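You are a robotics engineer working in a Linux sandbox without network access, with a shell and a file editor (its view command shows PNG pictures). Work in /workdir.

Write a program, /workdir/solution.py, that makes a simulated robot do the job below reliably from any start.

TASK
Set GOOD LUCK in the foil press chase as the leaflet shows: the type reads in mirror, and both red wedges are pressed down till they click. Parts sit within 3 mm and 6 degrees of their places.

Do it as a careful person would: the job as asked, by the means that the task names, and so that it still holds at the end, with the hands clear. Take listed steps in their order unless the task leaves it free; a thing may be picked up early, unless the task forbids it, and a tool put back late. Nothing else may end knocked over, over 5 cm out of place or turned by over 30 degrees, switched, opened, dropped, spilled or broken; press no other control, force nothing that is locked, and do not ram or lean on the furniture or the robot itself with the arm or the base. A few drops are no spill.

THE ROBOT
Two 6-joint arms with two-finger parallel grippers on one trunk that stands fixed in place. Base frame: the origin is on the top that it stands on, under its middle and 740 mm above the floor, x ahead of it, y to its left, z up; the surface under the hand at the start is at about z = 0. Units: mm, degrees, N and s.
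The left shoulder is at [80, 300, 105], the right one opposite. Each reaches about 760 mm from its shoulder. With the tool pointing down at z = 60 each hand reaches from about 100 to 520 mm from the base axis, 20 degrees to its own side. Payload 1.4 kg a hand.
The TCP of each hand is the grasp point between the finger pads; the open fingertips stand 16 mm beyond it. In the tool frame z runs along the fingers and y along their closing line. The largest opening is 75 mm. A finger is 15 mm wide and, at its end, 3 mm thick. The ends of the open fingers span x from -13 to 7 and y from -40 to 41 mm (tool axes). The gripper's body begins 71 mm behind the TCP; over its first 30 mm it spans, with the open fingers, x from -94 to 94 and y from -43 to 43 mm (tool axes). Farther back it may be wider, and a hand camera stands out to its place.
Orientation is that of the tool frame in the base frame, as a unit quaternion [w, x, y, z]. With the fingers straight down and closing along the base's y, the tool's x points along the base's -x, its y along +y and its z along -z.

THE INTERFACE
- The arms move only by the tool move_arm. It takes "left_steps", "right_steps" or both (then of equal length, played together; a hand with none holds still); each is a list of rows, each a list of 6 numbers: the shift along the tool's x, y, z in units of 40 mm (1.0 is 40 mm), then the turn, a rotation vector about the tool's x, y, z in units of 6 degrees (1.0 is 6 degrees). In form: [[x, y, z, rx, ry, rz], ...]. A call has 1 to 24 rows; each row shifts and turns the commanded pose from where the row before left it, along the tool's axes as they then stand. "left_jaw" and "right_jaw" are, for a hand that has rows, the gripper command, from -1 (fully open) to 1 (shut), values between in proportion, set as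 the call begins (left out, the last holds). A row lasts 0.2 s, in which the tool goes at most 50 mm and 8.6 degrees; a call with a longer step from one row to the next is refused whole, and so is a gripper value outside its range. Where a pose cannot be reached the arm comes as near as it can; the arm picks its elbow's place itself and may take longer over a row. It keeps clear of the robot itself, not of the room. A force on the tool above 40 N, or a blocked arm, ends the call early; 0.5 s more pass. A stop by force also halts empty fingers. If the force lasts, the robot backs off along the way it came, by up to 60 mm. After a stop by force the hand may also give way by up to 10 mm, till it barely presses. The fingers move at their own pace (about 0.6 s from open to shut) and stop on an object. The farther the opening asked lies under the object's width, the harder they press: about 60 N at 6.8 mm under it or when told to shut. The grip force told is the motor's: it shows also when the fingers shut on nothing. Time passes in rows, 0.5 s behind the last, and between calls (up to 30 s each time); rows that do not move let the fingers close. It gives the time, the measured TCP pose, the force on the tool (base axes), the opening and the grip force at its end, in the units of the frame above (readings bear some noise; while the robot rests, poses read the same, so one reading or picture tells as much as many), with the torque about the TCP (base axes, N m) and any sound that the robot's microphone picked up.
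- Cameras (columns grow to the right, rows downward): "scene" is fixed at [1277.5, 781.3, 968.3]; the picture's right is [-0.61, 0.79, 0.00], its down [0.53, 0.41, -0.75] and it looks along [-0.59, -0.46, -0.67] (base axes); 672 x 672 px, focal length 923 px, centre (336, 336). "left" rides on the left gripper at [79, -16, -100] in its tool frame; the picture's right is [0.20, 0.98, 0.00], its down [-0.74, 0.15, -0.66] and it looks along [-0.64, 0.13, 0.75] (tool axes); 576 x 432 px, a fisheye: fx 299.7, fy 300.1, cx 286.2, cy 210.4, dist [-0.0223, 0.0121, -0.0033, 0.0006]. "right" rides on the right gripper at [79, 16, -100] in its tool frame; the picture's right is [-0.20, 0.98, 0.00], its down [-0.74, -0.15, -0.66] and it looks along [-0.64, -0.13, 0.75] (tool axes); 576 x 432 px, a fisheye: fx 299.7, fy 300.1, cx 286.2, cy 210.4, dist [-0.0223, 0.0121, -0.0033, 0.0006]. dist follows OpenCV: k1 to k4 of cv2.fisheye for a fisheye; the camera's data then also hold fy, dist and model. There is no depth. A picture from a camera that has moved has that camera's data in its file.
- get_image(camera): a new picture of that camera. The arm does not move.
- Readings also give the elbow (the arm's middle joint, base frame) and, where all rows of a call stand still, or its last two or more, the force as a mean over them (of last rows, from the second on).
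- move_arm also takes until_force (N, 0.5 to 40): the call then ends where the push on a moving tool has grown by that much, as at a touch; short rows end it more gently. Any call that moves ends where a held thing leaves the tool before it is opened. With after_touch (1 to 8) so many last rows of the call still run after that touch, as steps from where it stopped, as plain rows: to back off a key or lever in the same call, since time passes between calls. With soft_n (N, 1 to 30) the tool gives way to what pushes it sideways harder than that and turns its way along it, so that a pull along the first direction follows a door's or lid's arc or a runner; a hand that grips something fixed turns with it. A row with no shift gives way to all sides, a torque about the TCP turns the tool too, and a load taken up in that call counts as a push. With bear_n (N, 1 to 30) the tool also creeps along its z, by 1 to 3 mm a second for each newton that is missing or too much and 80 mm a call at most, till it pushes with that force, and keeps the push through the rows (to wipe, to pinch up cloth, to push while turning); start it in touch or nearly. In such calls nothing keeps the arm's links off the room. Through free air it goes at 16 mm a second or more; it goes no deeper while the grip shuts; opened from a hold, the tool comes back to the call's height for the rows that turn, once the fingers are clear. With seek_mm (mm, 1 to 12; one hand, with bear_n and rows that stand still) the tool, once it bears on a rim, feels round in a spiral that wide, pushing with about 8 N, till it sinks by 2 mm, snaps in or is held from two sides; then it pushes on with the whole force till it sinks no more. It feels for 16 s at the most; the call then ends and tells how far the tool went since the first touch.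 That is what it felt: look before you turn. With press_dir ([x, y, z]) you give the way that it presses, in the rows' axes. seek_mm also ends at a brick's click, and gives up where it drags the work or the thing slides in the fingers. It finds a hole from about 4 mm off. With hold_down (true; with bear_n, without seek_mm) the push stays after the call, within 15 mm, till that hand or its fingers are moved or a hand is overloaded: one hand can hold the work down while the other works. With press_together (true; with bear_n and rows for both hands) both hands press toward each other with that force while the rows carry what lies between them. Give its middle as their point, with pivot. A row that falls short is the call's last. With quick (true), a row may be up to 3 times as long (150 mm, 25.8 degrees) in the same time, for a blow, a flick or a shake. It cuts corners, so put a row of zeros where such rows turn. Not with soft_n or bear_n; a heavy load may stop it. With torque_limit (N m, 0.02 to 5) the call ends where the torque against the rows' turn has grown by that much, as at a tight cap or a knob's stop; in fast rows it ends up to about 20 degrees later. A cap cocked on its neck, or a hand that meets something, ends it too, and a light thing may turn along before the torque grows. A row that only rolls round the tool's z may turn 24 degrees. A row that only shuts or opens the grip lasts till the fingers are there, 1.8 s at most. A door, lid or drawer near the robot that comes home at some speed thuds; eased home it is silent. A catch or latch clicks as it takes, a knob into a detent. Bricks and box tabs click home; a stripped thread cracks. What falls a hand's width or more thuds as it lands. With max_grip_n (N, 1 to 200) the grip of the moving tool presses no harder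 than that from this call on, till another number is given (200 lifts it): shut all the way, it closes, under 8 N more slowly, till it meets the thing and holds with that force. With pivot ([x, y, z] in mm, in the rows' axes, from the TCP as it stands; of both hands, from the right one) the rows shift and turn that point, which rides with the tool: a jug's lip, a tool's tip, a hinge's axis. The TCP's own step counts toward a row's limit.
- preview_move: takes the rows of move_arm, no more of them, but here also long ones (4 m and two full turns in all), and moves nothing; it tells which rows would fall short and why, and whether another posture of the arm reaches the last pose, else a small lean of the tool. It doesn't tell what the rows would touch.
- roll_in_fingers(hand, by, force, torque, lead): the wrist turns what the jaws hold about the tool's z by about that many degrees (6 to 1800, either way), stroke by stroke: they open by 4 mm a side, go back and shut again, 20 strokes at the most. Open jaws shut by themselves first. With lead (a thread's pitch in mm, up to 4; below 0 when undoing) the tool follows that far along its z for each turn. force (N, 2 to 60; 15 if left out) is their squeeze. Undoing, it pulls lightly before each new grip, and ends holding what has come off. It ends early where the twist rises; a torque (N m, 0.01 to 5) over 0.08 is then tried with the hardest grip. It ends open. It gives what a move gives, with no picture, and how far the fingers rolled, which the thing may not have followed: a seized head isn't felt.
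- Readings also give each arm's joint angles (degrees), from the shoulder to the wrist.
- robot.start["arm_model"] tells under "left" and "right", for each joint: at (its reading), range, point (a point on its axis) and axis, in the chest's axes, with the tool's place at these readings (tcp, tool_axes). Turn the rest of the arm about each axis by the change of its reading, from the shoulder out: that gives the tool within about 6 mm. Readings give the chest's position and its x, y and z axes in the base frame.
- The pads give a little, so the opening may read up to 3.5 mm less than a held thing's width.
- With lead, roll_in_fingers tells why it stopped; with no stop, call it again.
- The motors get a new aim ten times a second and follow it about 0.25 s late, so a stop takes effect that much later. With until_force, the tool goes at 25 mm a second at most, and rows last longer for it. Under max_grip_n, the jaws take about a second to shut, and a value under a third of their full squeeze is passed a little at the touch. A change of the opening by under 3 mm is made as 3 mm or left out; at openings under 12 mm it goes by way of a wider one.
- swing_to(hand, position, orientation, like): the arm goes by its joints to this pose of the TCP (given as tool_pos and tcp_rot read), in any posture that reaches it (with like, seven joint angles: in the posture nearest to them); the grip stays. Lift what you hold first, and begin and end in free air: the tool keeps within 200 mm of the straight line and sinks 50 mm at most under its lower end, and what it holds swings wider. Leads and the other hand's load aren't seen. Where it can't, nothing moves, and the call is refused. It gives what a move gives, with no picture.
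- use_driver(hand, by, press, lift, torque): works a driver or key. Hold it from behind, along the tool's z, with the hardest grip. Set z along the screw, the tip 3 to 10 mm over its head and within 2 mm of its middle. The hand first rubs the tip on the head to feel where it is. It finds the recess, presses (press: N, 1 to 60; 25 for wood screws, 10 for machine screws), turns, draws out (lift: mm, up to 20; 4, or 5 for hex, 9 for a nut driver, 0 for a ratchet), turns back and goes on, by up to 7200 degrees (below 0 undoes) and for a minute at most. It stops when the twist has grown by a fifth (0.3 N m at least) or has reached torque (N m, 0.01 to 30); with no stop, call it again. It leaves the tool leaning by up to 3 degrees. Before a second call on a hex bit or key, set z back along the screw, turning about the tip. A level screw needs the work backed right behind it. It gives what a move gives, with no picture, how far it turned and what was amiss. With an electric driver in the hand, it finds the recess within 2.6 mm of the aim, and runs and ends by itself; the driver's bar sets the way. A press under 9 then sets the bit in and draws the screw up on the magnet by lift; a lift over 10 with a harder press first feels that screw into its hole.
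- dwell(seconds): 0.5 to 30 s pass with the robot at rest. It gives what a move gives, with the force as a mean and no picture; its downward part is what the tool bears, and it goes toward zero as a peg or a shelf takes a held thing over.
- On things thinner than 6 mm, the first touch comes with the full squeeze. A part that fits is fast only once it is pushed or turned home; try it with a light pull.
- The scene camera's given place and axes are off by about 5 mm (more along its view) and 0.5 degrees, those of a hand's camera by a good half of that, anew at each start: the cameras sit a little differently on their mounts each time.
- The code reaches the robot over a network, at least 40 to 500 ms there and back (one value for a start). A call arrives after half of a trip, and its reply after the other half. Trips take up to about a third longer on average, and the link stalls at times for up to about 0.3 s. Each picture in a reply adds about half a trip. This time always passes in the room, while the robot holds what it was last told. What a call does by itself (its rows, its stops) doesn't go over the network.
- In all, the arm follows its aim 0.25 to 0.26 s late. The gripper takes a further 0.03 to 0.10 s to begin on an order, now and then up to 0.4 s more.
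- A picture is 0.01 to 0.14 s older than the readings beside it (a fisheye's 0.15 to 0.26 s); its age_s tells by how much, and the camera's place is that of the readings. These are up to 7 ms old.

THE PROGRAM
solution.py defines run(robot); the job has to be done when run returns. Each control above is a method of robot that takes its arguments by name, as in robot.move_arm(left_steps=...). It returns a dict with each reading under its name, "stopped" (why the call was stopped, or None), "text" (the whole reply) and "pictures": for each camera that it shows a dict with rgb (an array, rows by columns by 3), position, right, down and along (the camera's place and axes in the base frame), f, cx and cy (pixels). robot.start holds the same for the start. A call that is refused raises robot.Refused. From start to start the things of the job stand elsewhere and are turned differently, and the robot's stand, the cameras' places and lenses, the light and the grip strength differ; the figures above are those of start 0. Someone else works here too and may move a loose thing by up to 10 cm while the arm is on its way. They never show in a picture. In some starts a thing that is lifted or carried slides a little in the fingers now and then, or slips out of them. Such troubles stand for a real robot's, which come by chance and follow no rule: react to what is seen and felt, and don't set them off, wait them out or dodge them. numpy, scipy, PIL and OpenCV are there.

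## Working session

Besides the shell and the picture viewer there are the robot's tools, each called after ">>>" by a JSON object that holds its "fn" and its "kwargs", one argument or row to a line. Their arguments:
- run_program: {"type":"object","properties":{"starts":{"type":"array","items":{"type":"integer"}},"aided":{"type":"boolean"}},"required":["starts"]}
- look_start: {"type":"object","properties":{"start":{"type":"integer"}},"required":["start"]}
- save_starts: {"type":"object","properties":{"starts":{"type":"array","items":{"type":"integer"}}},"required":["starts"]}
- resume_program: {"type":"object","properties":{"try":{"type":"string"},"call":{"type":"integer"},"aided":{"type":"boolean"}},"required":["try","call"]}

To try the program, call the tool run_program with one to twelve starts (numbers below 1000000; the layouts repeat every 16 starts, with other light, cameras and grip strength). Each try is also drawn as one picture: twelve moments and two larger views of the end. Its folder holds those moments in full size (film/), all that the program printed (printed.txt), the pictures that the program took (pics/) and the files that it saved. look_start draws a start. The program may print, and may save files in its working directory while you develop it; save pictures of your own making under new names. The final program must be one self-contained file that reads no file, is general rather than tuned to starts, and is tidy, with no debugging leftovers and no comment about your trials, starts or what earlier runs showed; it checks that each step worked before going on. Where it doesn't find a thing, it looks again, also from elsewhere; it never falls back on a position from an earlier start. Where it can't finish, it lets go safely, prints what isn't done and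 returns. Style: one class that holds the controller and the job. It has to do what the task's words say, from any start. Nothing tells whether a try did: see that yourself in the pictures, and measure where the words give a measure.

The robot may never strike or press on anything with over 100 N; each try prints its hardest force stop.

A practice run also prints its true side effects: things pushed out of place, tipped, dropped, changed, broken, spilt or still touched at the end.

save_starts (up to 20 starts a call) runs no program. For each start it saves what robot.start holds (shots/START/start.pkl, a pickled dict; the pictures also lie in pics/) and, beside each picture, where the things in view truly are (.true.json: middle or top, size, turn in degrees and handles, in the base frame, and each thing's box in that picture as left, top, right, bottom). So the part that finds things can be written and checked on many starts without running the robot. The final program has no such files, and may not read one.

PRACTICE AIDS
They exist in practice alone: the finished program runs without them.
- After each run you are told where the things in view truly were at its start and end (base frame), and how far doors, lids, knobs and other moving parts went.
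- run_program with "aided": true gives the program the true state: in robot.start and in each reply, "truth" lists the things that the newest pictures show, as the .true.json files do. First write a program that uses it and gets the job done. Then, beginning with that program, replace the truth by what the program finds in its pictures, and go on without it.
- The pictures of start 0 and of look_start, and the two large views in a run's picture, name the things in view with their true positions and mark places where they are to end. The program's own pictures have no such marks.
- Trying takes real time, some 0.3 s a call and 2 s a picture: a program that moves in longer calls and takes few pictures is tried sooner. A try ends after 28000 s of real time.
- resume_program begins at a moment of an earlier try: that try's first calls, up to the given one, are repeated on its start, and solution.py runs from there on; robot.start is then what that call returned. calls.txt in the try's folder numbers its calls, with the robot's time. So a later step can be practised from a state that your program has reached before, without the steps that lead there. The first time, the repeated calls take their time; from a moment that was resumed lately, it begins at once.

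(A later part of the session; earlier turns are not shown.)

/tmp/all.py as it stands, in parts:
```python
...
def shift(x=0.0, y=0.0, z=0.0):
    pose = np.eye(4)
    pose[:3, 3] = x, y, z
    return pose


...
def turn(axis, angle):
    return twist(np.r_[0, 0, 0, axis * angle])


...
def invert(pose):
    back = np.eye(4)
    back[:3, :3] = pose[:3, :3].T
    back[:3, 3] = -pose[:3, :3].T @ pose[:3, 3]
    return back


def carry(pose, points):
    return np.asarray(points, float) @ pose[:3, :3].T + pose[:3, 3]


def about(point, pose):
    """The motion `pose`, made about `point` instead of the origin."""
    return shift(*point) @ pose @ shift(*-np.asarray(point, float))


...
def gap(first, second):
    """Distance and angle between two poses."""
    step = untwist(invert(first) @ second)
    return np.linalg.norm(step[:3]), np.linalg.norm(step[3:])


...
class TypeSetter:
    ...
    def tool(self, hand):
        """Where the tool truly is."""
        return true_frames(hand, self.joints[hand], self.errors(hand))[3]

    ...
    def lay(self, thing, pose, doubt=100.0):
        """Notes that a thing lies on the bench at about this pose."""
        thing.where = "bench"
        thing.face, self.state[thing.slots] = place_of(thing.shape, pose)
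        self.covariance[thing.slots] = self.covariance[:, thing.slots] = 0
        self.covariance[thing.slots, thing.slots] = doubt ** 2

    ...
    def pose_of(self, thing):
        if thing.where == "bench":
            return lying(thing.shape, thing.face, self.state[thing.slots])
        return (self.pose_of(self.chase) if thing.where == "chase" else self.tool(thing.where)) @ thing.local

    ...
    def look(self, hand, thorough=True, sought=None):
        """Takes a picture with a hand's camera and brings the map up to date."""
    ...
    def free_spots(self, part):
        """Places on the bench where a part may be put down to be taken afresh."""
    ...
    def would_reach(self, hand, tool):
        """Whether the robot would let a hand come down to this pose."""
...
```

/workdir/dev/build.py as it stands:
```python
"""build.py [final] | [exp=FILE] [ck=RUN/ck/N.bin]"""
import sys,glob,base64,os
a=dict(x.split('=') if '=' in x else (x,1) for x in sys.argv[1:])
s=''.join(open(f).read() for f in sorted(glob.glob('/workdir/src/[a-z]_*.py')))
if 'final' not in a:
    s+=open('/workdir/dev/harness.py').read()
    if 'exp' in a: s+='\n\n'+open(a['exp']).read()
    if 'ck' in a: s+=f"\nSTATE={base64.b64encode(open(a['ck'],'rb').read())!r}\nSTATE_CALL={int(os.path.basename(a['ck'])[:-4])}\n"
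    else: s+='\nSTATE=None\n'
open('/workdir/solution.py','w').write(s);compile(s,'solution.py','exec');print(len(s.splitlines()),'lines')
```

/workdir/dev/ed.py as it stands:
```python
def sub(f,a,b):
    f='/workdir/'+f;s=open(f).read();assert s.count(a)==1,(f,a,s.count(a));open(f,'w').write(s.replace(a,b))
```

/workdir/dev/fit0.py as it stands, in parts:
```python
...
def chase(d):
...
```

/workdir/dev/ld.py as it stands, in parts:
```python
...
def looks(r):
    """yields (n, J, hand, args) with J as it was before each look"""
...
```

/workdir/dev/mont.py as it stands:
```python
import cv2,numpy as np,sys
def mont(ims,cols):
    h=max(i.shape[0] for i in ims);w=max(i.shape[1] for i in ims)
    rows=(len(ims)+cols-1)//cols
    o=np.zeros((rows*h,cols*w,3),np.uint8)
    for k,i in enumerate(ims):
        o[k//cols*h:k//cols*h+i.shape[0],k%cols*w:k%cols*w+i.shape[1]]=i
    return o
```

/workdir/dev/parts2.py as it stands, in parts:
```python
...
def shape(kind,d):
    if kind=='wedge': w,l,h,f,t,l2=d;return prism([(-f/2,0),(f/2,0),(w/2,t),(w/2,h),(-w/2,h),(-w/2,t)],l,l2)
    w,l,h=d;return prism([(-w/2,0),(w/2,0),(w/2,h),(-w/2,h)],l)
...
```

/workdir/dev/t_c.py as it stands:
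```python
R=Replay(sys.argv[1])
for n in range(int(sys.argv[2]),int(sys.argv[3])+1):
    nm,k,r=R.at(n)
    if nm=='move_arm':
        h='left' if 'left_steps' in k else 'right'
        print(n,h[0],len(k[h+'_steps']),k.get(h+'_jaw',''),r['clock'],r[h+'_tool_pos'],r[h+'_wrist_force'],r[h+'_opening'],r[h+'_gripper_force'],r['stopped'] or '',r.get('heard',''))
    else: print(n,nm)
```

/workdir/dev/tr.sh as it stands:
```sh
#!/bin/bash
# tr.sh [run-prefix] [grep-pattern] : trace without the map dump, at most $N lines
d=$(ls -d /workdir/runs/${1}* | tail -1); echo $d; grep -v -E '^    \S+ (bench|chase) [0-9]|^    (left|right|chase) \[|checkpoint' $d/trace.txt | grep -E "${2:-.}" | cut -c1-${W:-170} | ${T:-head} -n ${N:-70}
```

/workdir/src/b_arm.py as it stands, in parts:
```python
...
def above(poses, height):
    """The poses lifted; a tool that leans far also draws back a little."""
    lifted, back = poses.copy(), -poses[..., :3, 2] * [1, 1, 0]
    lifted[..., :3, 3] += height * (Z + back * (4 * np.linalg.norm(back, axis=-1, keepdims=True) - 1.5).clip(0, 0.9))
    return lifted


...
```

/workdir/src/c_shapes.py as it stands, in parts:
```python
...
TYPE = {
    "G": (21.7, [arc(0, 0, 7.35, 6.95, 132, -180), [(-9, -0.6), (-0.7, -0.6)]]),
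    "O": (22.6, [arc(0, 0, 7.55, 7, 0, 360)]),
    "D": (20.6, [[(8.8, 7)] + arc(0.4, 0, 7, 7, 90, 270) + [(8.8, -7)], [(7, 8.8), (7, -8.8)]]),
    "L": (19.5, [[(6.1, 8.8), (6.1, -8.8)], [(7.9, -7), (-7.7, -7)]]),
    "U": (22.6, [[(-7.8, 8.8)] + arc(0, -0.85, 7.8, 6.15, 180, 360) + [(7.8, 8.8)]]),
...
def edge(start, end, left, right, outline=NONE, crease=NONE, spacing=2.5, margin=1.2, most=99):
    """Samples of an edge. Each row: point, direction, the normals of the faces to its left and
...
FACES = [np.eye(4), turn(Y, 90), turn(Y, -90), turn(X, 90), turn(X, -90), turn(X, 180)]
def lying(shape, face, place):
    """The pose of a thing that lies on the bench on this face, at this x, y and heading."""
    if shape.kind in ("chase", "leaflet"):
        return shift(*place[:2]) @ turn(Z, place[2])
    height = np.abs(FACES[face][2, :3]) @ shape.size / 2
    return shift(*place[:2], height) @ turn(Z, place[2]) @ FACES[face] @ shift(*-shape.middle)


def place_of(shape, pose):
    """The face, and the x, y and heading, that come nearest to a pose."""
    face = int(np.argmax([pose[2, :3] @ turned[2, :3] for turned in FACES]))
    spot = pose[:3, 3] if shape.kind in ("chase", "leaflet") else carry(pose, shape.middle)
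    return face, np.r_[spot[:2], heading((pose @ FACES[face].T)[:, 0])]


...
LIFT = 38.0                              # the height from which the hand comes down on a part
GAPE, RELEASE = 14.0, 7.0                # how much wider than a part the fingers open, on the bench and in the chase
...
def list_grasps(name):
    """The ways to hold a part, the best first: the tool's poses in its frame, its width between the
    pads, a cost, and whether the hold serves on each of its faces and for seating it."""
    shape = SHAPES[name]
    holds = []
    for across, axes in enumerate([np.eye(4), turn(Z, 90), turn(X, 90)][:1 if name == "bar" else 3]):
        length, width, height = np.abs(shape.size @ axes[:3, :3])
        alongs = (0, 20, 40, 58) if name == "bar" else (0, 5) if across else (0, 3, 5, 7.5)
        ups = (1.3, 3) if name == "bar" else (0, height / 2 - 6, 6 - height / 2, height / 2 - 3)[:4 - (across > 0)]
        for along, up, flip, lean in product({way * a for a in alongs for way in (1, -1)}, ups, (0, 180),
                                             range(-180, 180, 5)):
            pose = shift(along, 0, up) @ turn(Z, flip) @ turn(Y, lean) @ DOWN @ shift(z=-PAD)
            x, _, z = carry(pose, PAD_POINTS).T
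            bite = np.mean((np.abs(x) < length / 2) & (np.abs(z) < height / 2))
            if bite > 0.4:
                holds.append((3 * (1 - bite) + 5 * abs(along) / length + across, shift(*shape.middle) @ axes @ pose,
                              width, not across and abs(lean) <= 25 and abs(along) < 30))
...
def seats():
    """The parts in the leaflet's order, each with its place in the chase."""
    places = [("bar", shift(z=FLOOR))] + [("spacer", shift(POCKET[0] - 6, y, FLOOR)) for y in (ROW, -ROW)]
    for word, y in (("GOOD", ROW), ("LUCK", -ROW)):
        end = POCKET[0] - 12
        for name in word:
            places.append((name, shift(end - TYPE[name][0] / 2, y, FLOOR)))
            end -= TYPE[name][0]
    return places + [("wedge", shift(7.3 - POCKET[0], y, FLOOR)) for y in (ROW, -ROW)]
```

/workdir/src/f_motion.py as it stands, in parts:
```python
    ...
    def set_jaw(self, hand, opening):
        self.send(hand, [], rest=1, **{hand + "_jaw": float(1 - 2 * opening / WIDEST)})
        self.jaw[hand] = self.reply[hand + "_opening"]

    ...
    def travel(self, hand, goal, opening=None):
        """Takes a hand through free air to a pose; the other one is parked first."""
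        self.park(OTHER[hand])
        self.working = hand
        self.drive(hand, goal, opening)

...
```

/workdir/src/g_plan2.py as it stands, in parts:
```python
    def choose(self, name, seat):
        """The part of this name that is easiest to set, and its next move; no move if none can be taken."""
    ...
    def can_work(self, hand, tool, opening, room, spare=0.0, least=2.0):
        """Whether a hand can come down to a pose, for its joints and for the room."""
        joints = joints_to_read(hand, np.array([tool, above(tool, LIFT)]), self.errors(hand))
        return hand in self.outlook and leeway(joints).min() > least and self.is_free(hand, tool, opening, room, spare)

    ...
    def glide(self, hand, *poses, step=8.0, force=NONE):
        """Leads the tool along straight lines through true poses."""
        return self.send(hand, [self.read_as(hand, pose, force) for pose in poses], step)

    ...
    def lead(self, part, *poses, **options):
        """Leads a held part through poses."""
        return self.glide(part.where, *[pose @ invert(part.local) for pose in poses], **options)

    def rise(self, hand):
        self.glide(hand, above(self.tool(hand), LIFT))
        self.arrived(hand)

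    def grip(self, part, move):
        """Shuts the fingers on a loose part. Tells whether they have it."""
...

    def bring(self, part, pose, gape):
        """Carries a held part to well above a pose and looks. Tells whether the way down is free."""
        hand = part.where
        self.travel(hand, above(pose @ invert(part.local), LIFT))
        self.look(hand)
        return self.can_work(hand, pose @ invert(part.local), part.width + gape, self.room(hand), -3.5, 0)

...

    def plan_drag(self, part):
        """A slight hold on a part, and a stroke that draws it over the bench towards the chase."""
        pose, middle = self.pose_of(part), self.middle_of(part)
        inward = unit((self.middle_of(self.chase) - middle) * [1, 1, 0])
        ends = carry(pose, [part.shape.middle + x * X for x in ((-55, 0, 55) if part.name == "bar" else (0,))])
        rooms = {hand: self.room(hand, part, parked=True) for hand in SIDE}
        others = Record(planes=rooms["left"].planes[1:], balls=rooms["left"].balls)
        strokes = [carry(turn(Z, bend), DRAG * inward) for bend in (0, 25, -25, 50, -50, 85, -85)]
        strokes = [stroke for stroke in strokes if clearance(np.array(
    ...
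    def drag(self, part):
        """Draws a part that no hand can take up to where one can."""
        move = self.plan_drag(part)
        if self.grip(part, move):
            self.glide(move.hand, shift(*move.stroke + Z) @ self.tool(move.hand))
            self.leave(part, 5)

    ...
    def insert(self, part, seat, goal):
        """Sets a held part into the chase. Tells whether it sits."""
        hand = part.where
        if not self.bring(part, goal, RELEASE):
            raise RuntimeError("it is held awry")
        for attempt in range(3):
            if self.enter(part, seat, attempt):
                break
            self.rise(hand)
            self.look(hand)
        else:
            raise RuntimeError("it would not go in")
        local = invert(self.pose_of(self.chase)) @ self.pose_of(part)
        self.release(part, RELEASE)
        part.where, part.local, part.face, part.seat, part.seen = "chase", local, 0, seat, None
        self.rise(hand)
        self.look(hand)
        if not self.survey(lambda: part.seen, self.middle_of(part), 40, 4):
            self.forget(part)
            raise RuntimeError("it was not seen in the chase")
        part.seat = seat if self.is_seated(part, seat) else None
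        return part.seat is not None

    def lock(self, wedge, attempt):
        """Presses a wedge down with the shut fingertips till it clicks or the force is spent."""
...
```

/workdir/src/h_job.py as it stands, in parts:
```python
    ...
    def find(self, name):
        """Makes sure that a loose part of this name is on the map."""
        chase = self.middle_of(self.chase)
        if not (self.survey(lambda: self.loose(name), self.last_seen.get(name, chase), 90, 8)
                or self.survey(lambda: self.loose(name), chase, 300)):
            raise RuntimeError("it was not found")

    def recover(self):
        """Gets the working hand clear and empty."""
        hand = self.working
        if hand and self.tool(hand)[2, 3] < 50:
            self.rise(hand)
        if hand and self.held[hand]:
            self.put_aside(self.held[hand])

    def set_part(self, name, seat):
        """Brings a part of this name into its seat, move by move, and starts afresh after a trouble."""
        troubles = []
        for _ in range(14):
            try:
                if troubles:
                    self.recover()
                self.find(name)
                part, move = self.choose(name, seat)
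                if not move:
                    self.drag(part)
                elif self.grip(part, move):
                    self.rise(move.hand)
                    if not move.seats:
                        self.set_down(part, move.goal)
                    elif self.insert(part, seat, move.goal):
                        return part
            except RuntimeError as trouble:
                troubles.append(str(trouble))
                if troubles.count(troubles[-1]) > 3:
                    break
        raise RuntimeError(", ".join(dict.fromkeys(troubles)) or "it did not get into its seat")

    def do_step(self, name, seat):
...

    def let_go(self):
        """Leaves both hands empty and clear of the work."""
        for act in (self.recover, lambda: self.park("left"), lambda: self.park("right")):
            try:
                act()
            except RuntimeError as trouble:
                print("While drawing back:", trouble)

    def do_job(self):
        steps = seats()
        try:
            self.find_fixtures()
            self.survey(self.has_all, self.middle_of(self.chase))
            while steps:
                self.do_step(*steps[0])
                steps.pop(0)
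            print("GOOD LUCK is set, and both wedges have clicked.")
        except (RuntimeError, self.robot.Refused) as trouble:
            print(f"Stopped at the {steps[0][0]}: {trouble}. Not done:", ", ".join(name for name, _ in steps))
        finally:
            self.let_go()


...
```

View /workdir/runs/019_start33/film.png

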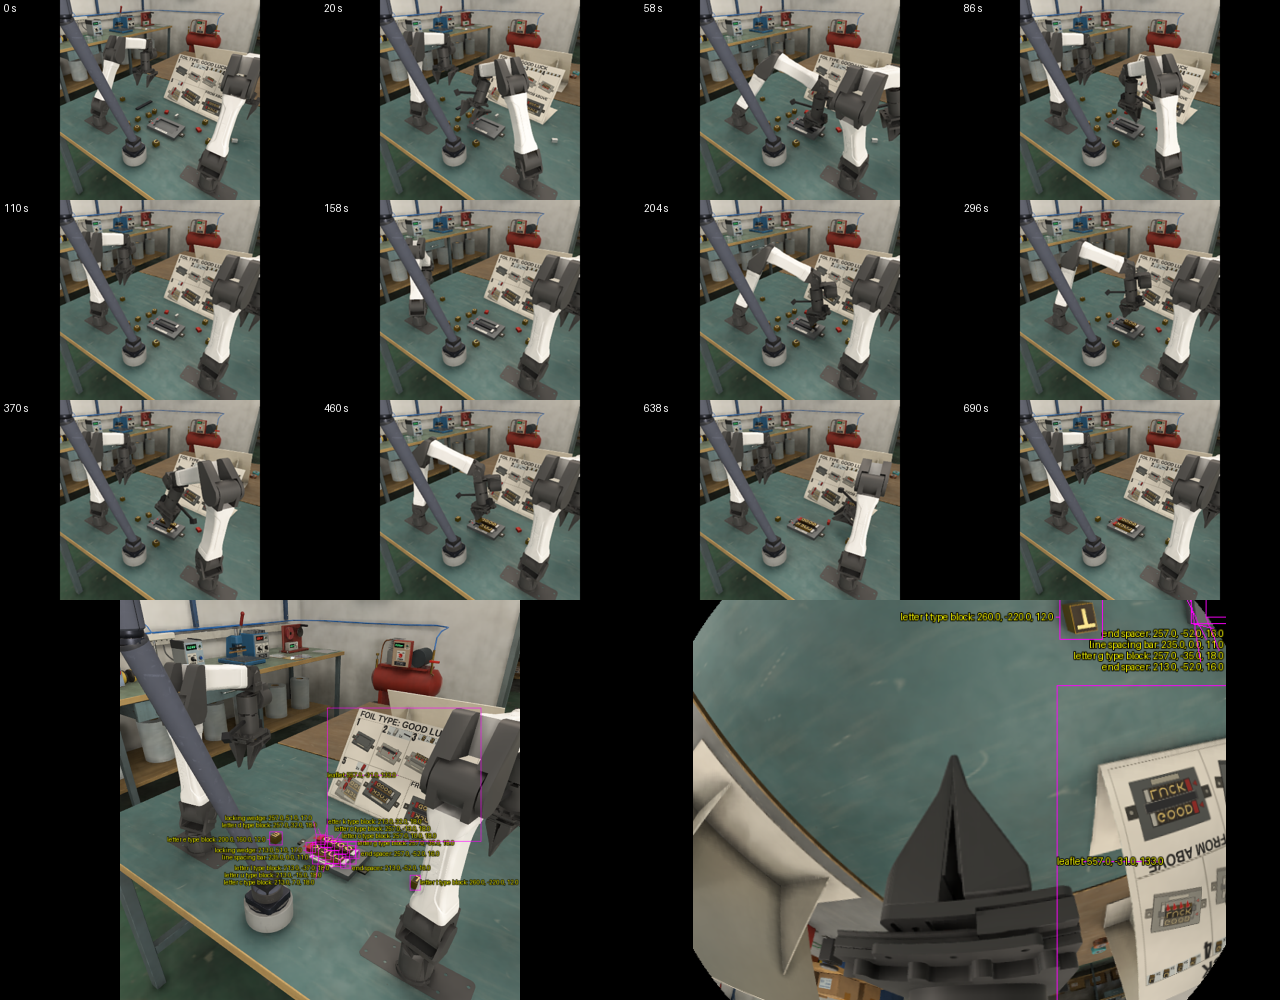

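```bash
cd /workdir && cat > /tmp/e2.py <<'EOF'
exec(open('/workdir/dev/ed.py').read())
sub('src/c_shapes.py','end -= TYPE[name][0]\n','end -= TYPE[name][0] + 0.3\n')
sub('src/c_shapes.py','''(0, height / 2 - 6, 6 - height / 2, height / 2 - 3)[:4 - (across > 0)]''','''(0, height / 2 - 6, 6 - height / 2, height / 2 - 3, 3 - height / 2)''')
sub('src/c_shapes.py','''def place_of(''','''def tipped(shape, pose, axis, angle):
    """A part's pose turned about a level axis, so that it stands on its lowest edge."""
    pose = about(carry(pose, shape.middle), turn(axis, angle)) @ pose
    return shift(z=-carry(pose, shape.solids[0].corners)[:, 2].min()) @ pose


def place_of(''')
s=open('/workdir/src/g_plan2.py').read()
a=s.index('    def bring(');b=s.index('    def plan_drag(')
s=s[:a]+'''    def bring(self, part, pose):
        """Carries a held part to well above a pose, and looks."""
        self.travel(part.where, above(pose @ invert(part.local), LIFT))
        self.look(part.where)

    def release(self, part, gape):
        hand = part.where
        self.glide(hand, self.tool(hand))
        self.held[hand] = None
        self.set_jaw(hand, part.width + gape)

    def landing(self, part, rest, room, most):
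        """Where to let go of a held part for it to come to this rest: tipped by a little, if the hand needs that."""
        grasp = invert(part.local)
        axis = (rest @ grasp)[:3, 1]
        for angle in (0, 3, -3, 6, -6, 10, -10, 20, -20, 35, -35) if abs(axis[2]) < 0.4 else ():
            pose = tipped(part.shape, rest, axis, angle)
            if abs(angle) <= most and self.can_work(part.where, pose @ grasp, part.width + GAPE, room, -0.7, 1):
                return pose
        return None

    def set_down(self, part, rest, most=10):
        """Puts a held part on the bench."""
        hand = part.where
        pose = self.landing(part, rest, self.room(hand, parked=True), most)
        self.bring(part, rest if pose is None else pose)
        pose = self.landing(part, rest, self.room(hand), most)
        if pose is None:
            raise RuntimeError("no room to put it down")
        self.lead(part, shift(z=8) @ pose)
        self.lead(part, pose, step=4, force=-1.5 * Z)
        self.leave(part, 2 + gap(pose, rest)[1] / 4)

    def leave(self, part, doubt):
        """Lets go of a part that stands on the bench, and looks where it is."""
        hand, landed = part.where, self.pose_of(part)
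        self.release(part, GAPE)
        self.lay(part, landed, doubt)
        self.rise(hand)
        self.look(hand, True, part)

    def put_aside(self, part):
        """Puts a held part down wherever its hand can, upright if it can."""
        hand, room, spots = part.where, self.room(part.where, parked=True), self.free_spots(part)
        now = self.pose_of(part)
        for faces, most in (([0], 6), ([part.face, place_of(part.shape, now)[0]], 10), (range(len(FACES)), 35)):
            rests = [lying(part.shape, face, np.r_[spot[:2], yaw]) for face in faces for spot in spots
                     for yaw in range(0, 360, 30)]
            for rest in sorted(rests, key=lambda rest: sum(gap(now, rest))):
                pose = self.landing(part, rest, room, most)
                if pose is not None and self.would_reach(hand, pose @ invert(part.local)):
                    return self.set_down(part, rest, most + 5)
        raise RuntimeError(f"no place for the {part.name}")

'''+s[b:]
open('/workdir/src/g_plan2.py','w').write(s)
sub('src/g_plan2.py','''        if not self.bring(part, goal, RELEASE):
''','''        self.bring(part, goal)
        if not self.can_work(hand, goal @ invert(part.local), part.width + RELEASE, self.room(hand), -3.5, 0):
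''')
s=open('/workdir/src/h_job.py').read()
a=s.index('    def set_part(');b=s.index('    def let_go(')
s=s[:a]+'''    def advance(self, name, seat):
        """Makes one move that brings a part of this name towards its seat."""
        self.find(name)
        part, move = self.choose(name, seat)
        if not move:
            self.drag(part)
        elif self.grip(part, move):
            self.rise(move.hand)
            if move.seats:
                self.insert(part, seat, move.goal)
            else:
                self.set_down(part, move.goal)

    def set_part(self, name, seat):
        """Fills a seat, move by move, and starts afresh after a trouble. A wedge has to click, too."""
        clicks, presses, troubles = self.clicks, 0, []
        for _ in range(24):
            part = next((part for part in self.parts if np.array_equal(part.seat, seat)), None)
            if part and (name != "wedge" or self.clicks > clicks):
                return
            try:
                if troubles:
                    self.recover()
                if part:
                    presses += 1
                    self.lock(part, (presses - 1) % 3)
                    if presses % 3 == 0 and self.clicks == clicks:
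                        part.seat = None
                        raise RuntimeError("it did not click")
                else:
                    self.advance(name, seat)
            except RuntimeError as trouble:
                troubles.append(str(trouble))
                if troubles.count(troubles[-1]) > 3:
                    break
        raise RuntimeError(", ".join(dict.fromkeys(troubles)) or "it did not get into its seat")

'''+s[b:]
s=s.replace('self.do_step(*steps[0])','self.set_part(*steps[0])')
open('/workdir/src/h_job.py','w').write(s)
sub('src/g_plan2.py','''        """Sets a held part into the chase. Tells whether it sits."""''','''        """Sets a held part into the chase, and looks whether it sits."""''')
sub('src/g_plan2.py','''        return part.seat is not None
''','')
EOF
python /tmp/e2.py && python dev/build.py; cat dev/t_plan.py
```

```text
2021 lines
from lib import *
import time
exec(''.join(open(f).read() for f in sorted(glob.glob('src/[e-h]_*.py'))))
CH={0:(449,165,180),1:(234,5,-90),2:(282,4,-90),3:(341,-220,-45),4:(286,-1,-90),5:(291,57,-90),6:(295,-198,-90),7:(285,91,-90),8:(286,42,-90),9:(281,6,-90),10:(272,0,-90),11:(407,-115,0),12:(284,0,-90),13:(447,159,180),14:(225,0,-90),15:(278,1,-90)}
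def setup(n):
    S=pickle.load(open(f'shots/{n}/start.pkl','rb'))
    class R: start=S
    J=TypeSetter(R);J.outlook=dict(left=1,right=1);J.scanned[:]=True
    J.chase=J.new_thing('chase',CHASE,shift(*CH[n][:2])@turn(Z,CH[n][2]));seen=[]
    for c in ('scene','left','right'):
        for t in json.load(open(f'shots/{n}/pics/000_{c}.true.json'))['things']:
            if t['centre'] in seen: continue
            seen.append(t['centre']);nm=truth_name(t)
            if nm=='leaflet':
                if not J.leaflet: J.leaflet=J.new_thing('leaflet',LEAFLET,shift(*t['centre'][:2])@turn(Z,t['yaw'])@shift(0,-96.5))
            else: J.parts.append(J.new_thing(nm,SHAPES[nm],truth_pose(t)))
    return J
if __name__=='__main__':
  for n in map(int,sys.argv[1:]):
    J=setup(n);out=[];t0=time.time();tot=0
    for name,seat in seats():
        c=[p for p in J.parts if p.name==name and p.where=='bench']
        if not c: out.append(name+':absent');continue
        p=c[0];s=name+':'
        for k in range(5):
            for skew in (0,15,-15,30,-30,42,-42):
                m=J.plan(p,seat,skew)
                if m: break
            if not m: s+=f'FAIL{J.middle_of(p)[:2].round()}';break
            T=J.pose_of(p)@m.grasp;tot+=1
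            s+=f"{m.hand[0]}{np.degrees(np.arcsin(T[2,0])):.0f}"+(f's{skew}' if skew else '')+' '
            if m.seats: break
            J.lay(p,m.goal)
        p.where='chase';p.local=seat;out.append(s)
    print(n,tot,round(time.time()-t0),'| '.join(out),flush=True)
```

>>> {"fn": "run_program", "kwargs": {
  "starts": [48,50,51,53,54,61]
}}

```text
start 48: the program ran to its end; ended at 1019 s after 548 calls; force stops 0; side effects: none; picture: runs/020_start48/film.png
truly, at the start (base frame, mm): line spacing bar middle [796.0, 248.0, 5.0], turned -29.0 degrees; end spacer middle [299.0, 209.0, 10.0], turned 18.0 degrees; letter g type block middle [501.0, 42.0, 12.0], turned -46.0 degrees; letter o type block middle [703.0, 166.0, 12.0], turned -119.0 degrees; letter o type block middle [338.0, -5.0, 12.0], turned -145.0 degrees; letter d type block middle [445.0, 78.0, 12.0], turned 150.0 degrees; end spacer middle [220.0, 56.0, 10.0], turned 100.0 degrees; letter l type block middle [490.0, 345.0, 12.0], turned -11.0 degrees; letter c type block middle [551.0, 95.0, 12.0], turned -80.0 degrees; letter k type block middle [652.0, 7.0, 12.0], turned -165.0 degrees; locking wedge middle [350.0, 264.0, 7.0], turned 55.0 degrees; leaflet middle [479.0, -148.0, 133.0], turned 180.0 degrees; letter e type block middle [610.0, 200.0, 12.0], turned 180.0 degrees; leaflet middle [450.0, -571.0, 133.0], turned 0.0 degrees
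truly, at the end (base frame, mm): line spacing bar middle [450.0, 165.0, 11.0], turned 0.0 degrees; end spacer middle [398.0, 187.0, 16.0], turned 0.0 degrees; letter g type block middle [415.0, 143.0, 18.0], turned -180.0 degrees; letter o type block middle [460.0, 143.0, 18.0], turned 0.0 degrees; letter o type block middle [437.0, 143.0, 18.0], turned -180.0 degrees; letter d type block middle [482.0, 143.0, 18.0], turned -180.0 degrees; end spacer middle [398.0, 143.0, 16.0], turned -180.0 degrees; letter l type block middle [413.0, 187.0, 18.0], turned -180.0 degrees; letter u type block middle [435.0, 187.0, 18.0], turned -180.0 degrees; letter c type block middle [457.0, 187.0, 18.0], turned 180.0 degrees; letter k type block middle [481.0, 187.0, 18.0], turned -179.0 degrees; locking wedge middle [501.0, 187.0, 17.0], turned 180.0 degrees; locking wedge middle [501.0, 143.0, 17.0], turned 180.0 degrees; letter t type block middle [230.0, 140.0, 12.0], turned 176.0 degrees; leaflet middle [479.0, -148.0, 133.0], turned 180.0 degrees; leaflet middle [450.0, -571.0, 133.0], turned 0.0 degrees
GOOD LUCK is set, and both wedges have clicked.

start 50: the program ran to its end; ended at 799 s after 496 calls; force stops 0; side effects: none; picture: runs/020_start50/film.png
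truly, at the start (base frame, mm): line spacing bar middle [153.0, 199.0, 5.0], turned 23.0 degrees; end spacer middle [143.0, -279.0, 10.0], turned -128.0 degrees; letter g type block middle [384.0, 130.0, 12.0], turned 94.0 degrees; letter o type block middle [202.0, 130.0, 12.0], turned -171.0 degrees; letter o type block middle [149.0, 82.0, 12.0], turned -154.0 degrees; letter d type block middle [192.0, -320.0, 12.0], turned -116.0 degrees; end spacer middle [150.0, -17.0, 10.0], turned -30.0 degrees; letter l type block middle [346.0, 175.0, 12.0], turned -51.0 degrees; letter u type block middle [228.0, -121.0, 12.0], turned 82.0 degrees; letter c type block middle [420.0, 1.0, 12.0], turned 31.0 degrees; letter k type block middle [234.0, 343.0, 12.0], turned -16.0 degrees; locking wedge middle [411.0, -81.0, 7.0], turned 122.0 degrees; locking wedge middle [408.0, -288.0, 7.0], turned 159.0 degrees; letter t type block middle [310.0, -220.0, 12.0], turned -94.0 degrees; letter e type block middle [250.0, 160.0, 12.0], turned -90.0 degrees; leaflet middle [589.0, -33.0, 133.0], turned -85.0 degrees
truly, at the end (base frame, mm): line spacing bar middle [285.0, 0.0, 11.0], turned -90.0 degrees; end spacer middle [263.0, -52.0, 16.0], turned -90.0 degrees; letter g type block middle [307.0, -35.0, 18.0], turned -90.0 degrees; letter o type block middle [307.0, -13.0, 18.0], turned -90.0 degrees; letter o type block middle [307.0, 10.0, 18.0], turned -90.0 degrees; letter d type block middle [307.0, 32.0, 18.0], turned -90.0 degrees; end spacer middle [307.0, -52.0, 16.0], turned 90.0 degrees; letter l type block middle [263.0, -37.0, 18.0], turned -90.0 degrees; letter u type block middle [263.0, -15.0, 18.0], turned -90.0 degrees; letter c type block middle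 [263.0, 7.0, 18.0], turned -90.0 degrees; letter k type block middle [263.0, 31.0, 18.0], turned -90.0 degrees; locking wedge middle [307.0, 51.0, 17.0], turned 90.0 degrees; letter t type block middle [310.0, -220.0, 12.0], turned -94.0 degrees; letter e type block middle [250.0, 160.0, 12.0], turned -90.0 degrees; leaflet middle [589.0, -33.0, 133.0], turned -85.0 degrees
GOOD LUCK is set, and both wedges have clicked.

start 51: the program ran to its end; ended at 1282 s after 724 calls; force stops 0; side effects: none; picture: runs/020_start51/film.png
truly, at the start (base frame, mm): line spacing bar middle [204.0, 118.0, 5.0], turned -29.0 degrees; end spacer middle [449.0, -510.0, 10.0], turned 30.0 degrees; letter g type block middle [308.0, -87.0, 12.0], turned 57.0 degrees; letter o type block middle [112.0, -30.0, 12.0], turned -150.0 degrees; letter o type block middle [466.0, -347.0, 12.0], turned -165.0 degrees; letter d type block middle [619.0, -521.0, 12.0], turned -119.0 degrees; end spacer middle [460.0, -158.0, 10.0], turned -2.0 degrees; letter l type block middle [162.0, -111.0, 12.0], turned 34.0 degrees; letter u type block middle [555.0, -245.0, 12.0], turned -148.0 degrees; letter c type block middle [497.0, -187.0, 12.0], turned -74.0 degrees; letter k type block middle [352.0, -57.0, 12.0], turned 169.0 degrees; locking wedge middle [707.0, -346.0, 7.0], turned 90.0 degrees; locking wedge middle [473.0, -560.0, 7.0], turned -27.0 degrees; letter t type block middle [516.0, -361.0, 12.0], turned -49.0 degrees; letter e type block middle [205.0, -134.0, 12.0], turned -45.0 degrees; leaflet middle [520.0, 59.0, 133.0], turned -51.0 degrees
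truly, at the end (base frame, mm): line spacing bar middle [343.0, -223.0, 11.0], turned -45.0 degrees; end spacer middle [364.0, -275.0, 16.0], turned -45.0 degrees; letter g type block middle [384.0, -232.0, 18.0], turned -45.0 degrees; letter o type block middle [351.0, -200.0, 18.0], turned 135.0 degrees; letter o type block middle [367.0, -216.0, 18.0], turned -45.0 degrees; letter d type block middle [336.0, -185.0, 18.0], turned -45.0 degrees; end spacer middle [396.0, -244.0, 16.0], turned -45.0 degrees; letter l type block middle [353.0, -264.0, 18.0], turned -45.0 degrees; letter u type block middle [338.0, -249.0, 18.0], turned -45.0 degrees; letter c type block middle [322.0, -233.0, 18.0], turned -45.0 degrees; letter k type block middle [306.0, -216.0, 18.0], turned -45.0 degrees; locking wedge middle [228.0, -246.0, 11.0], turned 120.0 degrees; locking wedge middle [322.0, -171.0, 17.0], turned 135.0 degrees; letter e type block middle [205.0, -134.0, 12.0], turned -45.0 degrees; letter t type block middle [516.0, -361.0, 12.0], turned -49.0 degrees; leaflet middle [520.0, 59.0, 133.0], turned -51.0 degrees
Stopped at the wedge: it would not go in. Not done: wedge

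start 53: the program ran to its end; ended at 836 s after 534 calls; force stops 0; side effects: none; picture: runs/020_start53/film.png
truly, at the start (base frame, mm): line spacing bar middle [435.0, 276.0, 5.0], turned -69.0 degrees; end spacer middle [461.0, -74.0, 10.0], turned 178.0 degrees; letter g type block middle [332.0, 164.0, 12.0], turned -175.0 degrees; letter o type block middle [432.0, 89.0, 12.0], turned -143.0 degrees; letter o type block middle [428.0, 19.0, 12.0], turned -8.0 degrees; letter d type block middle [450.0, 152.0, 12.0], turned 134.0 degrees; end spacer middle [323.0, -114.0, 10.0], turned 35.0 degrees; letter l type block middle [130.0, 30.0, 12.0], turned -72.0 degrees; letter u type block middle [180.0, -312.0, 12.0], turned -125.0 degrees; letter c type block middle [343.0, 306.0, 12.0], turned -61.0 degrees; letter k type block middle [208.0, 275.0, 12.0], turned 107.0 degrees; locking wedge middle [383.0, 105.0, 7.0], turned 79.0 degrees; locking wedge middle [376.0, 16.0, 7.0], turned 32.0 degrees; letter t type block middle [310.0, -170.0, 12.0], turned -94.0 degrees; letter e type block middle [250.0, 210.0, 12.0], turned -90.0 degrees; leaflet middle [605.0, 23.0, 133.0], turned -97.0 degrees
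truly, at the end (base frame, mm): line spacing bar middle [285.0, 50.0, 11.0], turned -90.0 degrees; end spacer middle [263.0, -2.0, 16.0], turned 90.0 degrees; letter g type block middle [307.0, 15.0, 18.0], turned -90.0 degrees; letter o type block middle [307.0, 37.0, 18.0], turned 90.0 degrees; letter o type block middle [307.0, 60.0, 18.0], turned 90.0 degrees; letter d type block middle [307.0, 82.0, 18.0], turned -90.0 degrees; end spacer middle [307.0, -2.0, 16.0], turned 90.0 degrees; letter l type block middle [263.0, 13.0, 18.0], turned -90.0 degrees; letter u type block middle [263.0, 35.0, 18.0], turned -90.0 degrees; letter c type block middle [263.0, 57.0, 18.0], turned -90.0 degrees; letter k type block middle [263.0, 81.0, 18.0], turned -90.0 degrees; locking wedge middle [263.0, 101.0, 17.0], turned -89.0 degrees; locking wedge middle [307.0, 101.0, 17.0], turned 90.0 degrees; letter e type block middle [250.0, 210.0, 12.0], turned -90.0 degrees; letter t type block middle [310.0, -170.0, 12.0], turned -94.0 degrees
GOOD LUCK is set, and both wedges have clicked.

start 54: the program ran to its end; ended at 746 s after 451 calls; force stops 0; side effects: none; picture: runs/020_start54/film.png
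truly, at the start (base frame, mm): line spacing bar middle [126.0, -69.0, 5.0], turned 91.0 degrees; end spacer middle [373.0, -320.0, 10.0], turned -36.0 degrees; letter g type block middle [330.0, -336.0, 12.0], turned 103.0 degrees; letter o type block middle [300.0, 166.0, 12.0], turned -97.0 degrees; letter d type block middle [261.0, -463.0, 12.0], turned 83.0 degrees; end spacer middle [142.0, -241.0, 10.0], turned -102.0 degrees; letter l type block middle [391.0, -147.0, 12.0], turned -136.0 degrees; letter u type block middle [442.0, -254.0, 12.0], turned -41.0 degrees; letter c type block middle [138.0, 68.0, 12.0], turned 83.0 degrees; locking wedge middle [426.0, -374.0, 7.0], turned 112.0 degrees; locking wedge middle [199.0, -548.0, 7.0], turned 119.0 degrees; letter t type block middle [310.0, -420.0, 12.0], turned -94.0 degrees; leaflet middle [611.0, -250.0, 133.0], turned -78.0 degrees
truly, at the end (base frame, mm): line spacing bar middle [285.0, -200.0, 11.0], turned 90.0 degrees; end spacer middle [307.0, -252.0, 16.0], turned -90.0 degrees; letter g type block middle [307.0, -235.0, 18.0], turned -90.0 degrees; letter o type block middle [307.0, -190.0, 18.0], turned -90.0 degrees; letter o type block middle [307.0, -213.0, 18.0], turned -90.0 degrees; letter d type block middle [307.0, -168.0, 18.0], turned -90.0 degrees; end spacer middle [263.0, -252.0, 16.0], turned 90.0 degrees; letter l type block middle [263.0, -237.0, 18.0], turned -90.0 degrees; letter u type block middle [263.0, -215.0, 18.0], turned -90.0 degrees; letter c type block middle [263.0, -193.0, 18.0], turned -90.0 degrees; letter k type block middle [263.0, -169.0, 18.0], turned -90.0 degrees; locking wedge middle [307.0, -149.0, 17.0], turned 90.0 degrees; locking wedge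 middle [263.0, -149.0, 17.0], turned 90.0 degrees; letter t type block middle [310.0, -420.0, 12.0], turned -94.0 degrees; letter e type block middle [250.0, -40.0, 12.0], turned -90.0 degrees; leaflet middle [611.0, -250.0, 133.0], turned -78.0 degrees
GOOD LUCK is set, and both wedges have clicked.

start 61: the program ran to its end; ended at 1194 s after 691 calls; force stops 3, the hardest at 74 N; side effects: none; picture: runs/020_start61/film.png
truly, at the start (base frame, mm): line spacing bar middle [589.0, 315.0, 5.0], turned -9.0 degrees; end spacer middle [309.0, 220.0, 10.0], turned 20.0 degrees; letter g type block middle [514.0, 72.0, 12.0], turned 160.0 degrees; letter o type block middle [449.0, 331.0, 12.0], turned -107.0 degrees; letter o type block middle [471.0, 287.0, 12.0], turned 73.0 degrees; letter d type block middle [230.0, 323.0, 12.0], turned 87.0 degrees; end spacer middle [307.0, 115.0, 10.0], turned 172.0 degrees; letter l type block middle [659.0, 187.0, 12.0], turned 104.0 degrees; letter u type block middle [65.0, 123.0, 12.0], turned -174.0 degrees; letter c type block middle [753.0, 182.0, 12.0], turned 179.0 degrees; letter k type block middle [711.0, 153.0, 12.0], turned 99.0 degrees; locking wedge middle [113.0, 43.0, 7.0], turned 131.0 degrees; locking wedge middle [137.0, 183.0, 7.0], turned -154.0 degrees; leaflet middle [440.0, -133.0, 133.0], turned 171.0 degrees; letter t type block middle [230.0, 140.0, 12.0], turned 176.0 degrees; letter e type block middle [610.0, 200.0, 12.0], turned 180.0 degrees
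truly, at the end (base frame, mm): line spacing bar middle [450.0, 165.0, 11.0], turned 0.0 degrees; end spacer middle [398.0, 187.0, 16.0], turned 0.0 degrees; letter g type block middle [415.0, 143.0, 18.0], turned -180.0 degrees; letter o type block middle [460.0, 143.0, 18.0], turned -180.0 degrees; letter o type block middle [437.0, 143.0, 18.0], turned 0.0 degrees; letter d type block middle [482.0, 143.0, 18.0], turned -180.0 degrees; end spacer middle [397.0, 143.0, 16.0], turned -180.0 degrees; letter l type block middle [413.0, 187.0, 18.0], turned 180.0 degrees; letter u type block middle [435.0, 187.0, 18.0], turned 180.0 degrees; letter c type block middle [457.0, 187.0, 18.0], turned -180.0 degrees; letter k type block middle [481.0, 187.0, 18.0], turned -180.0 degrees; locking wedge middle [325.0, 223.0, 13.0], turned -15.0 degrees; locking wedge middle [501.0, 143.0, 17.0], turned 0.0 degrees; letter t type block middle [230.0, 140.0, 12.0], turned 176.0 degrees; leaflet middle [440.0, -133.0, 133.0], turned 171.0 degrees; leaflet middle [450.0, -571.0, 133.0], turned 0.0 degrees
Stopped at the wedge: no free way. Not done: wedge
```

```bash
cd /workdir; cat > dev/sum.sh <<'EOF'
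#!/bin/bash
for d in /workdir/runs/$1*; do echo -n "$(basename $d | cut -d_ -f2): "; grep -E '> enter|< enter|!! the|WIDE|raised|STOPPED|> lock|> drag|> put_aside|> set_down|< grip False|PRINT|Error' $d/trace.txt | sed -E 's/.*> enter <([a-zA-Z]+)>.*/ \1/; s/.*< enter True.*/+/; s/.*< enter False.*/-/; s/^\[([0-9]+)\] !! the (.*) slipped.*/[\1 SLIP \2]/; s/.*! set_part raised.*//; s/^\[([0-9]+)\] ! (\S+) raised (.*)/[\1 \2: \3]/; s/.*held (\S+) .*WIDE/[WIDE \1]/; s/.*STOPPED.*held thing.*//; s/ *\[([0-9]+)\] STOPPED.*/[\1 STOP]/; s/.*> lock.*/!/; s/.*> drag.*/(drag)/; s/.*> put_aside.*/(aside)/; s/.*> set_down.*/./; s/^\[([0-9]+)\] < grip False.*/(\1 nogrip)/; s/PRINT GOOD.*/ OK/' | tr -d '\n' | cut -c1-${W:-700}; echo; done
EOF
chmod +x dev/sum.sh; dev/sum.sh 020
```

```text
start48: (drag)(drag). bar+ spacer+ spacer+. G+ O+. O+ D+. L+ U+. C+[382 SLIP K]. K+. wedge+!.. wedge+! OK

start50:  bar+ spacer+. spacer+ G+ O+ O+ D+ L+. U+. C+ K+.. wedge+!.. wedge+! OK

start51:  bar+ spacer+[116 insert: it is held awry](aside). spacer+ G+ O+ O+. D+ L+. U+ C+ K+. wedge- wedge- wedge-[438 insert: it would not go in](aside). wedge+!.. wedge- wedge- wedge-[553 insert: it would not go in](aside). wedge- wedge- wedge-[605 insert: it would not go in](aside). wedge- wedge- wedge-[658 insert: it would not go in](aside). wedge- wedge- wedge-[712 insert: it would not go in]PRINT Stopped at the wedge: it would not go in. Not done: wedge(aside).

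start53:  bar+ spacer+. spacer+. G+ O+ O+. D+ L+(303 nogrip). U+ C+ K+. wedge+!.. wedge+! OK

start54:  bar+ spacer+. spacer+ G+ O+ O+ D+ L+ U+ C+ K+.. wedge+!.. wedge+! OK

start61:  bar- bar+[WIDE bar] bar- bar+(drag) spacer+ spacer+ G+ O+ O+ D+. L+ U+(drag). C+. K+.. wedge+[494 insert: it was not seen in the chase].. wedge+![569 STOP]![582 STOP]! wedge+![632 STOP]!.[WIDE wedge](666 nogrip).[688 grip: no free way][689 grip: no free way][690 grip: no free way][691 grip: no free way]PRINT Stopped at the wedge: no free way. Not done: wedge
```

```bash
cd /workdir && N=50 W=150 T=tail dev/tr.sh 020_start51 'stage|held|enter|set_down|grip|lock|SEATED' | head -52
```

```text
/workdir/runs/020_start51
    held wedge True [-3.2 -0.  -0.1 -0.  -0.4  0. ] 
    [645] stage wedge at [-0.3  4.5 14.8  7.4  0.1  0.2] F [-3.9 -3.3  9.7] open 24.4
    [646] stage wedge at [-0.5  1.8 14.6  7.8  0.1  0.4] F [-4.2  1.7  9.4] open 24.4
    [647] stage wedge at [ 0.1  3.7 13.8  5.6 -0.1  0.1] F [-3.5 -2.4 11.8] open 24.4
    [648] stage wedge at [-0.   4.2 12.9  1.8 -0.3  0.3] F [-3.9 -1.5 15.4] open 24.4
[648] < enter False cpu 0.2
    held wedge True [-2.9  0.1 -0.4 -0.   0.  -0. ] 
[650] 1151s > enter <wedge> [-51. -22.   6.]h0 2
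    [651] stage wedge at [ 0.4  4.4 15.6  7.3 -0.4  0. ] F [-0.6  0.4  1.8] open 24.4
    held wedge True [-3.3 -0.  -0.  -0.  -0.6  0. ] 
    [653] stage wedge at [-0.3  5.  14.8  7.2  0.3 -0.3] F [-1.3 -2.5  9. ] open 24.4
    [654] stage wedge at [-0.8  1.6 14.7  7.4  0.3  0.3] F [-1.9  3.1  7.4] open 24.4
    [655] stage wedge at [-0.6  3.8 13.7  4.8 -0.1 -0.1] F [-1.6 -1.6 10.4] open 24.4
    [656] stage wedge at [-0.7  3.7 12.6  1.   0.1  0.1] F [-3.2 -1.  12.6] open 24.4
[656] < enter False cpu 0.2
    held wedge True [-3.   0.1 -0.4  0.   0.1 -0.1] 
[659] 1168s > set_down <wedge> [ 230. -250.    0.]h120 11
    held wedge True [-3.2  0.1 -0.1  0.   0.1 -0.1] 
[670] 1180s > grip <wedge> <right lean -0 seats True n 1 skew 0 goal [ 292. -206.]>
[678] < grip True cpu 1.3
    held wedge True [-2.   0.2  0.2  0.  -0.  -0.1] 
[683] 1208s > enter <wedge> [-51. -22.   6.]h0 0
    [684] stage wedge at [ 0.8  4.  16.5  7.1  0.1  0. ] F [ 0.4 -0.7 -0.7] open 24.4
    held wedge True [-2.4 -0.1  0.7  0.  -0.7 -0. ] 
    [687] stage wedge at [-0.7  4.  13.9  7.3 -0.1  0. ] F [-1.5 -2.1  8.3] open 24.4
    [688] stage wedge at [-0.7  1.5 13.9  7.5 -0.3  0.3] F [-2.4  5.3  7.9] open 24.4
    [689] stage wedge at [-0.7  3.3 13.1  5.2 -0.3  0.1] F [-1.8 -1.1 10.7] open 24.4
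    [690] stage wedge at [-0.5  3.2 12.2  1.3 -0.3  0.1] F [-3.6 -1.4 12.2] open 24.4
[690] < enter False cpu 0.2
    held wedge True [-2.   0.1  0.1  0.   0.1 -0.1] 
[692] 1224s > enter <wedge> [-51. -22.   6.]h0 1
    [693] stage wedge at [ 0.5  6.3 15.9  7.1 -0.2  0.1] F [-1.3 -0.4  1.5] open 24.4
    held wedge True [-2.3  0.1  0.5 -0.  -0.2  0. ] 
    [696] stage wedge at [-0.4  5.7 14.1  7.5  0.1 -0.1] F [-2.4 -0.6  8.2] open 24.4
    [697] stage wedge at [-0.6  2.7 14.   8.2 -0.1  0.5] F [-1.8  2.5  8.2] open 24.4
    [698] stage wedge at [-0.2  4.4 13.2  5.5 -0.2  0.1] F [-2.3  0.1  9.2] open 24.4
    [699] stage wedge at [-0.3  4.6 12.1  1.9 -0.5  0.3] F [-2.7 -2.1 12.3] open 24.4
[699] < enter False cpu 0.2
    held wedge True [-2.2  0.2  0.5  0.1 -0.  -0.1] 
[701] 1242s > enter <wedge> [-51. -22.   6.]h0 2
    [702] stage wedge at [ 2.6  6.4 21.2  7.3 -0.3  0.1] F [-0.2  0.2  6.6] open 24.4
    held wedge True [-2.2  0.   0.5  0.   0.2 -0. ] 
    [707] stage wedge at [ 2.6  7.2 18.7  7.8 -0.7  0.2] F [-4.  -3.5 21.7] open 24.4
    [708] stage wedge at [ 2.4  4.4 18.   8.1 -1.   0.4] F [-5.1  0.1 20.9] open 24.4
    [709] stage wedge at [ 2.4  7.4 17.6  5.9 -1.3  0.4] F [-3.6 -3.3 22.1] open 24.4
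    [710] stage wedge at [ 2.7  8.4 16.8  2.5 -1.5  0.5] F [-7.1 -3.3 24.3] open 24.4
[710] < enter False cpu 0.2
    held wedge True [-1.9  0.1 -0.2 -0.1  0.1  0.2] 
[713] 1263s > set_down <wedge> [ 230. -250.    0.]h-60 11
    held wedge True [-2.1  0.1  0.1 -0.1  0.   0.1] 
```

```bash
cd /workdir && cat dev/v.py; dev/py dev/t_c.py 020_start51 681 711; python dev/v.py 020_start51 682 685 703 712
```

```text
import sys,glob,cv2
sys.path.insert(0,'/workdir/dev')
from mont import mont
d=sorted(glob.glob(f'/workdir/runs/{sys.argv[1]}*'))[-1];ims=[]
for a in sys.argv[2:]:
    n,*c=a.split(':');im=cv2.imread(f'{d}/dbg/{int(n):04d}.jpg')
    if c:
        x,y,r=map(int,c[0].split(',')) if c[0] else (576,380,260)
        im=cv2.resize(im[max(0,y-r):y+r,max(0,x-r):x+r],(640,640),interpolation=cv2.INTER_CUBIC);cv2.putText(im,n,(3,22),0,.8,(0,255,255),2)
    elif len(sys.argv)>3: im=cv2.resize(im,None,fx=.6,fy=.6,interpolation=cv2.INTER_AREA)
    ims.append(im)
cv2.imwrite('/workdir/dev/m0.png',mont(ims,min(len(ims),2 if len(ims)<5 else 3)))
681 r 24  1205.8 [288.8, -226.8, 72.9] [3.2, 0.6, 1.6] 24.4 53.8  
682 r 7  1207.9 [289.0, -199.0, 67.3] [-1.1, -1.3, -0.3] 24.4 54.1  
683 get_image
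684 r 5  1210.6 [294.7, -201.4, 47.2] [-0.2, -0.8, -0.7] 24.4 53.9  
685 get_image
686 r 2  1212.2 [294.2, -201.4, 45.6] [-0.3, 0.6, 1.8] 24.4 53.8  
687 r 6  1214.2 [293.8, -201.6, 44.6] [-2.5, -0.4, 8.3] 24.4 54.0  
688 r 13  1217.8 [291.9, -203.3, 44.6] [2.1, 5.4, 7.9] 24.4 53.9  
689 r 8  1220.1 [293.8, -201.4, 43.8] [-2.1, 0.5, 10.7] 24.4 54.3  
690 r 6  1222.1 [294.8, -200.5, 42.7] [-3.5, 1.6, 12.2] 24.4 53.6  
691 r 8  1224.4 [294.5, -202.1, 78.2] [-0.8, 0.2, -1.1] 24.4 54.1  
692 get_image
693 r 6  1227.6 [296.1, -199.8, 46.5] [-1.2, 0.6, 1.5] 24.4 54.5  
694 get_image
695 r 2  1229.2 [295.3, -200.6, 45.9] [0.7, 1.0, 1.2] 24.4 53.7  
696 r 6  1231.2 [295.1, -200.7, 44.9] [-2.1, 1.3, 8.2] 24.4 53.5  
697 r 14  1234.7 [292.6, -202.8, 44.8] [0.5, 3.0, 8.2] 24.4 54.7  
698 r 10  1237.5 [294.7, -201.1, 44.0] [-1.6, 1.7, 9.2] 24.4 53.9  
699 r 6  1239.5 [295.6, -199.7, 42.8] [-3.4, 0.5, 12.3] 24.4 54.5  
700 r 8  1242.0 [293.3, -200.7, 80.1] [-0.7, -0.2, -3.1] 24.4 53.5  
701 get_image
702 r 6  1245.0 [298.2, -201.9, 52.4] [0.0, 0.3, 6.6] 24.4 54.5  
703 get_image
704 r 2  1246.7 [298.0, -201.7, 52.2] [-2.0, 0.6, 8.4] 24.4 54.0  
705 r 2  1247.9 [298.0, -201.8, 51.9] [-4.0, -0.7, 10.6] 24.4 54.2  
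706 r 2  1249.1 [298.4, -201.5, 51.8] [-3.1, -0.8, 15.4] 24.4 53.7  
707 r 7  1251.2 [298.0, -201.7, 49.1] [-5.3, 0.4, 21.7] 24.4 53.6  
708 r 16  1255.2 [295.7, -203.6, 48.4] [-3.5, 3.7, 20.9] 24.4 54.5  
709 r 11  1258.2 [298.3, -200.8, 48.0] [-4.9, 0.2, 22.1] 24.4 54.3  
710 r 6  1260.1 [300.0, -199.2, 47.1] [-7.3, 2.7, 24.3] 24.4 54.2  
711 r 9  1262.7 [296.9, -202.6, 69.0] [0.2, 0.2, -1.5] 24.4 54.0  [ WARN:0@0.008] global loadsave.cpp:275 findDecoder imread_('/workdir/runs/020_start51/dbg/0682.jpg'): can't open/read file: check file path/integrity
Traceback (most recent call last):
  File "/workdir/dev/v.py", line 10, in <module>
    elif len(sys.argv)>3: im=cv2.resize(im,None,fx=.6,fy=.6,interpolation=cv2.INTER_AREA)
                             ~~~~~~~~~~^^^^^^^^^^^^^^^^^^^^^^^^^^^^^^^^^^^^^^^^^^^^^^^^^^
cv2.error: OpenCV(4.12.0) /io/opencv/modules/imgproc/src/resize.cpp:4208: error: (-215:Assertion failed) !ssize.empty() in function 'resize'
```

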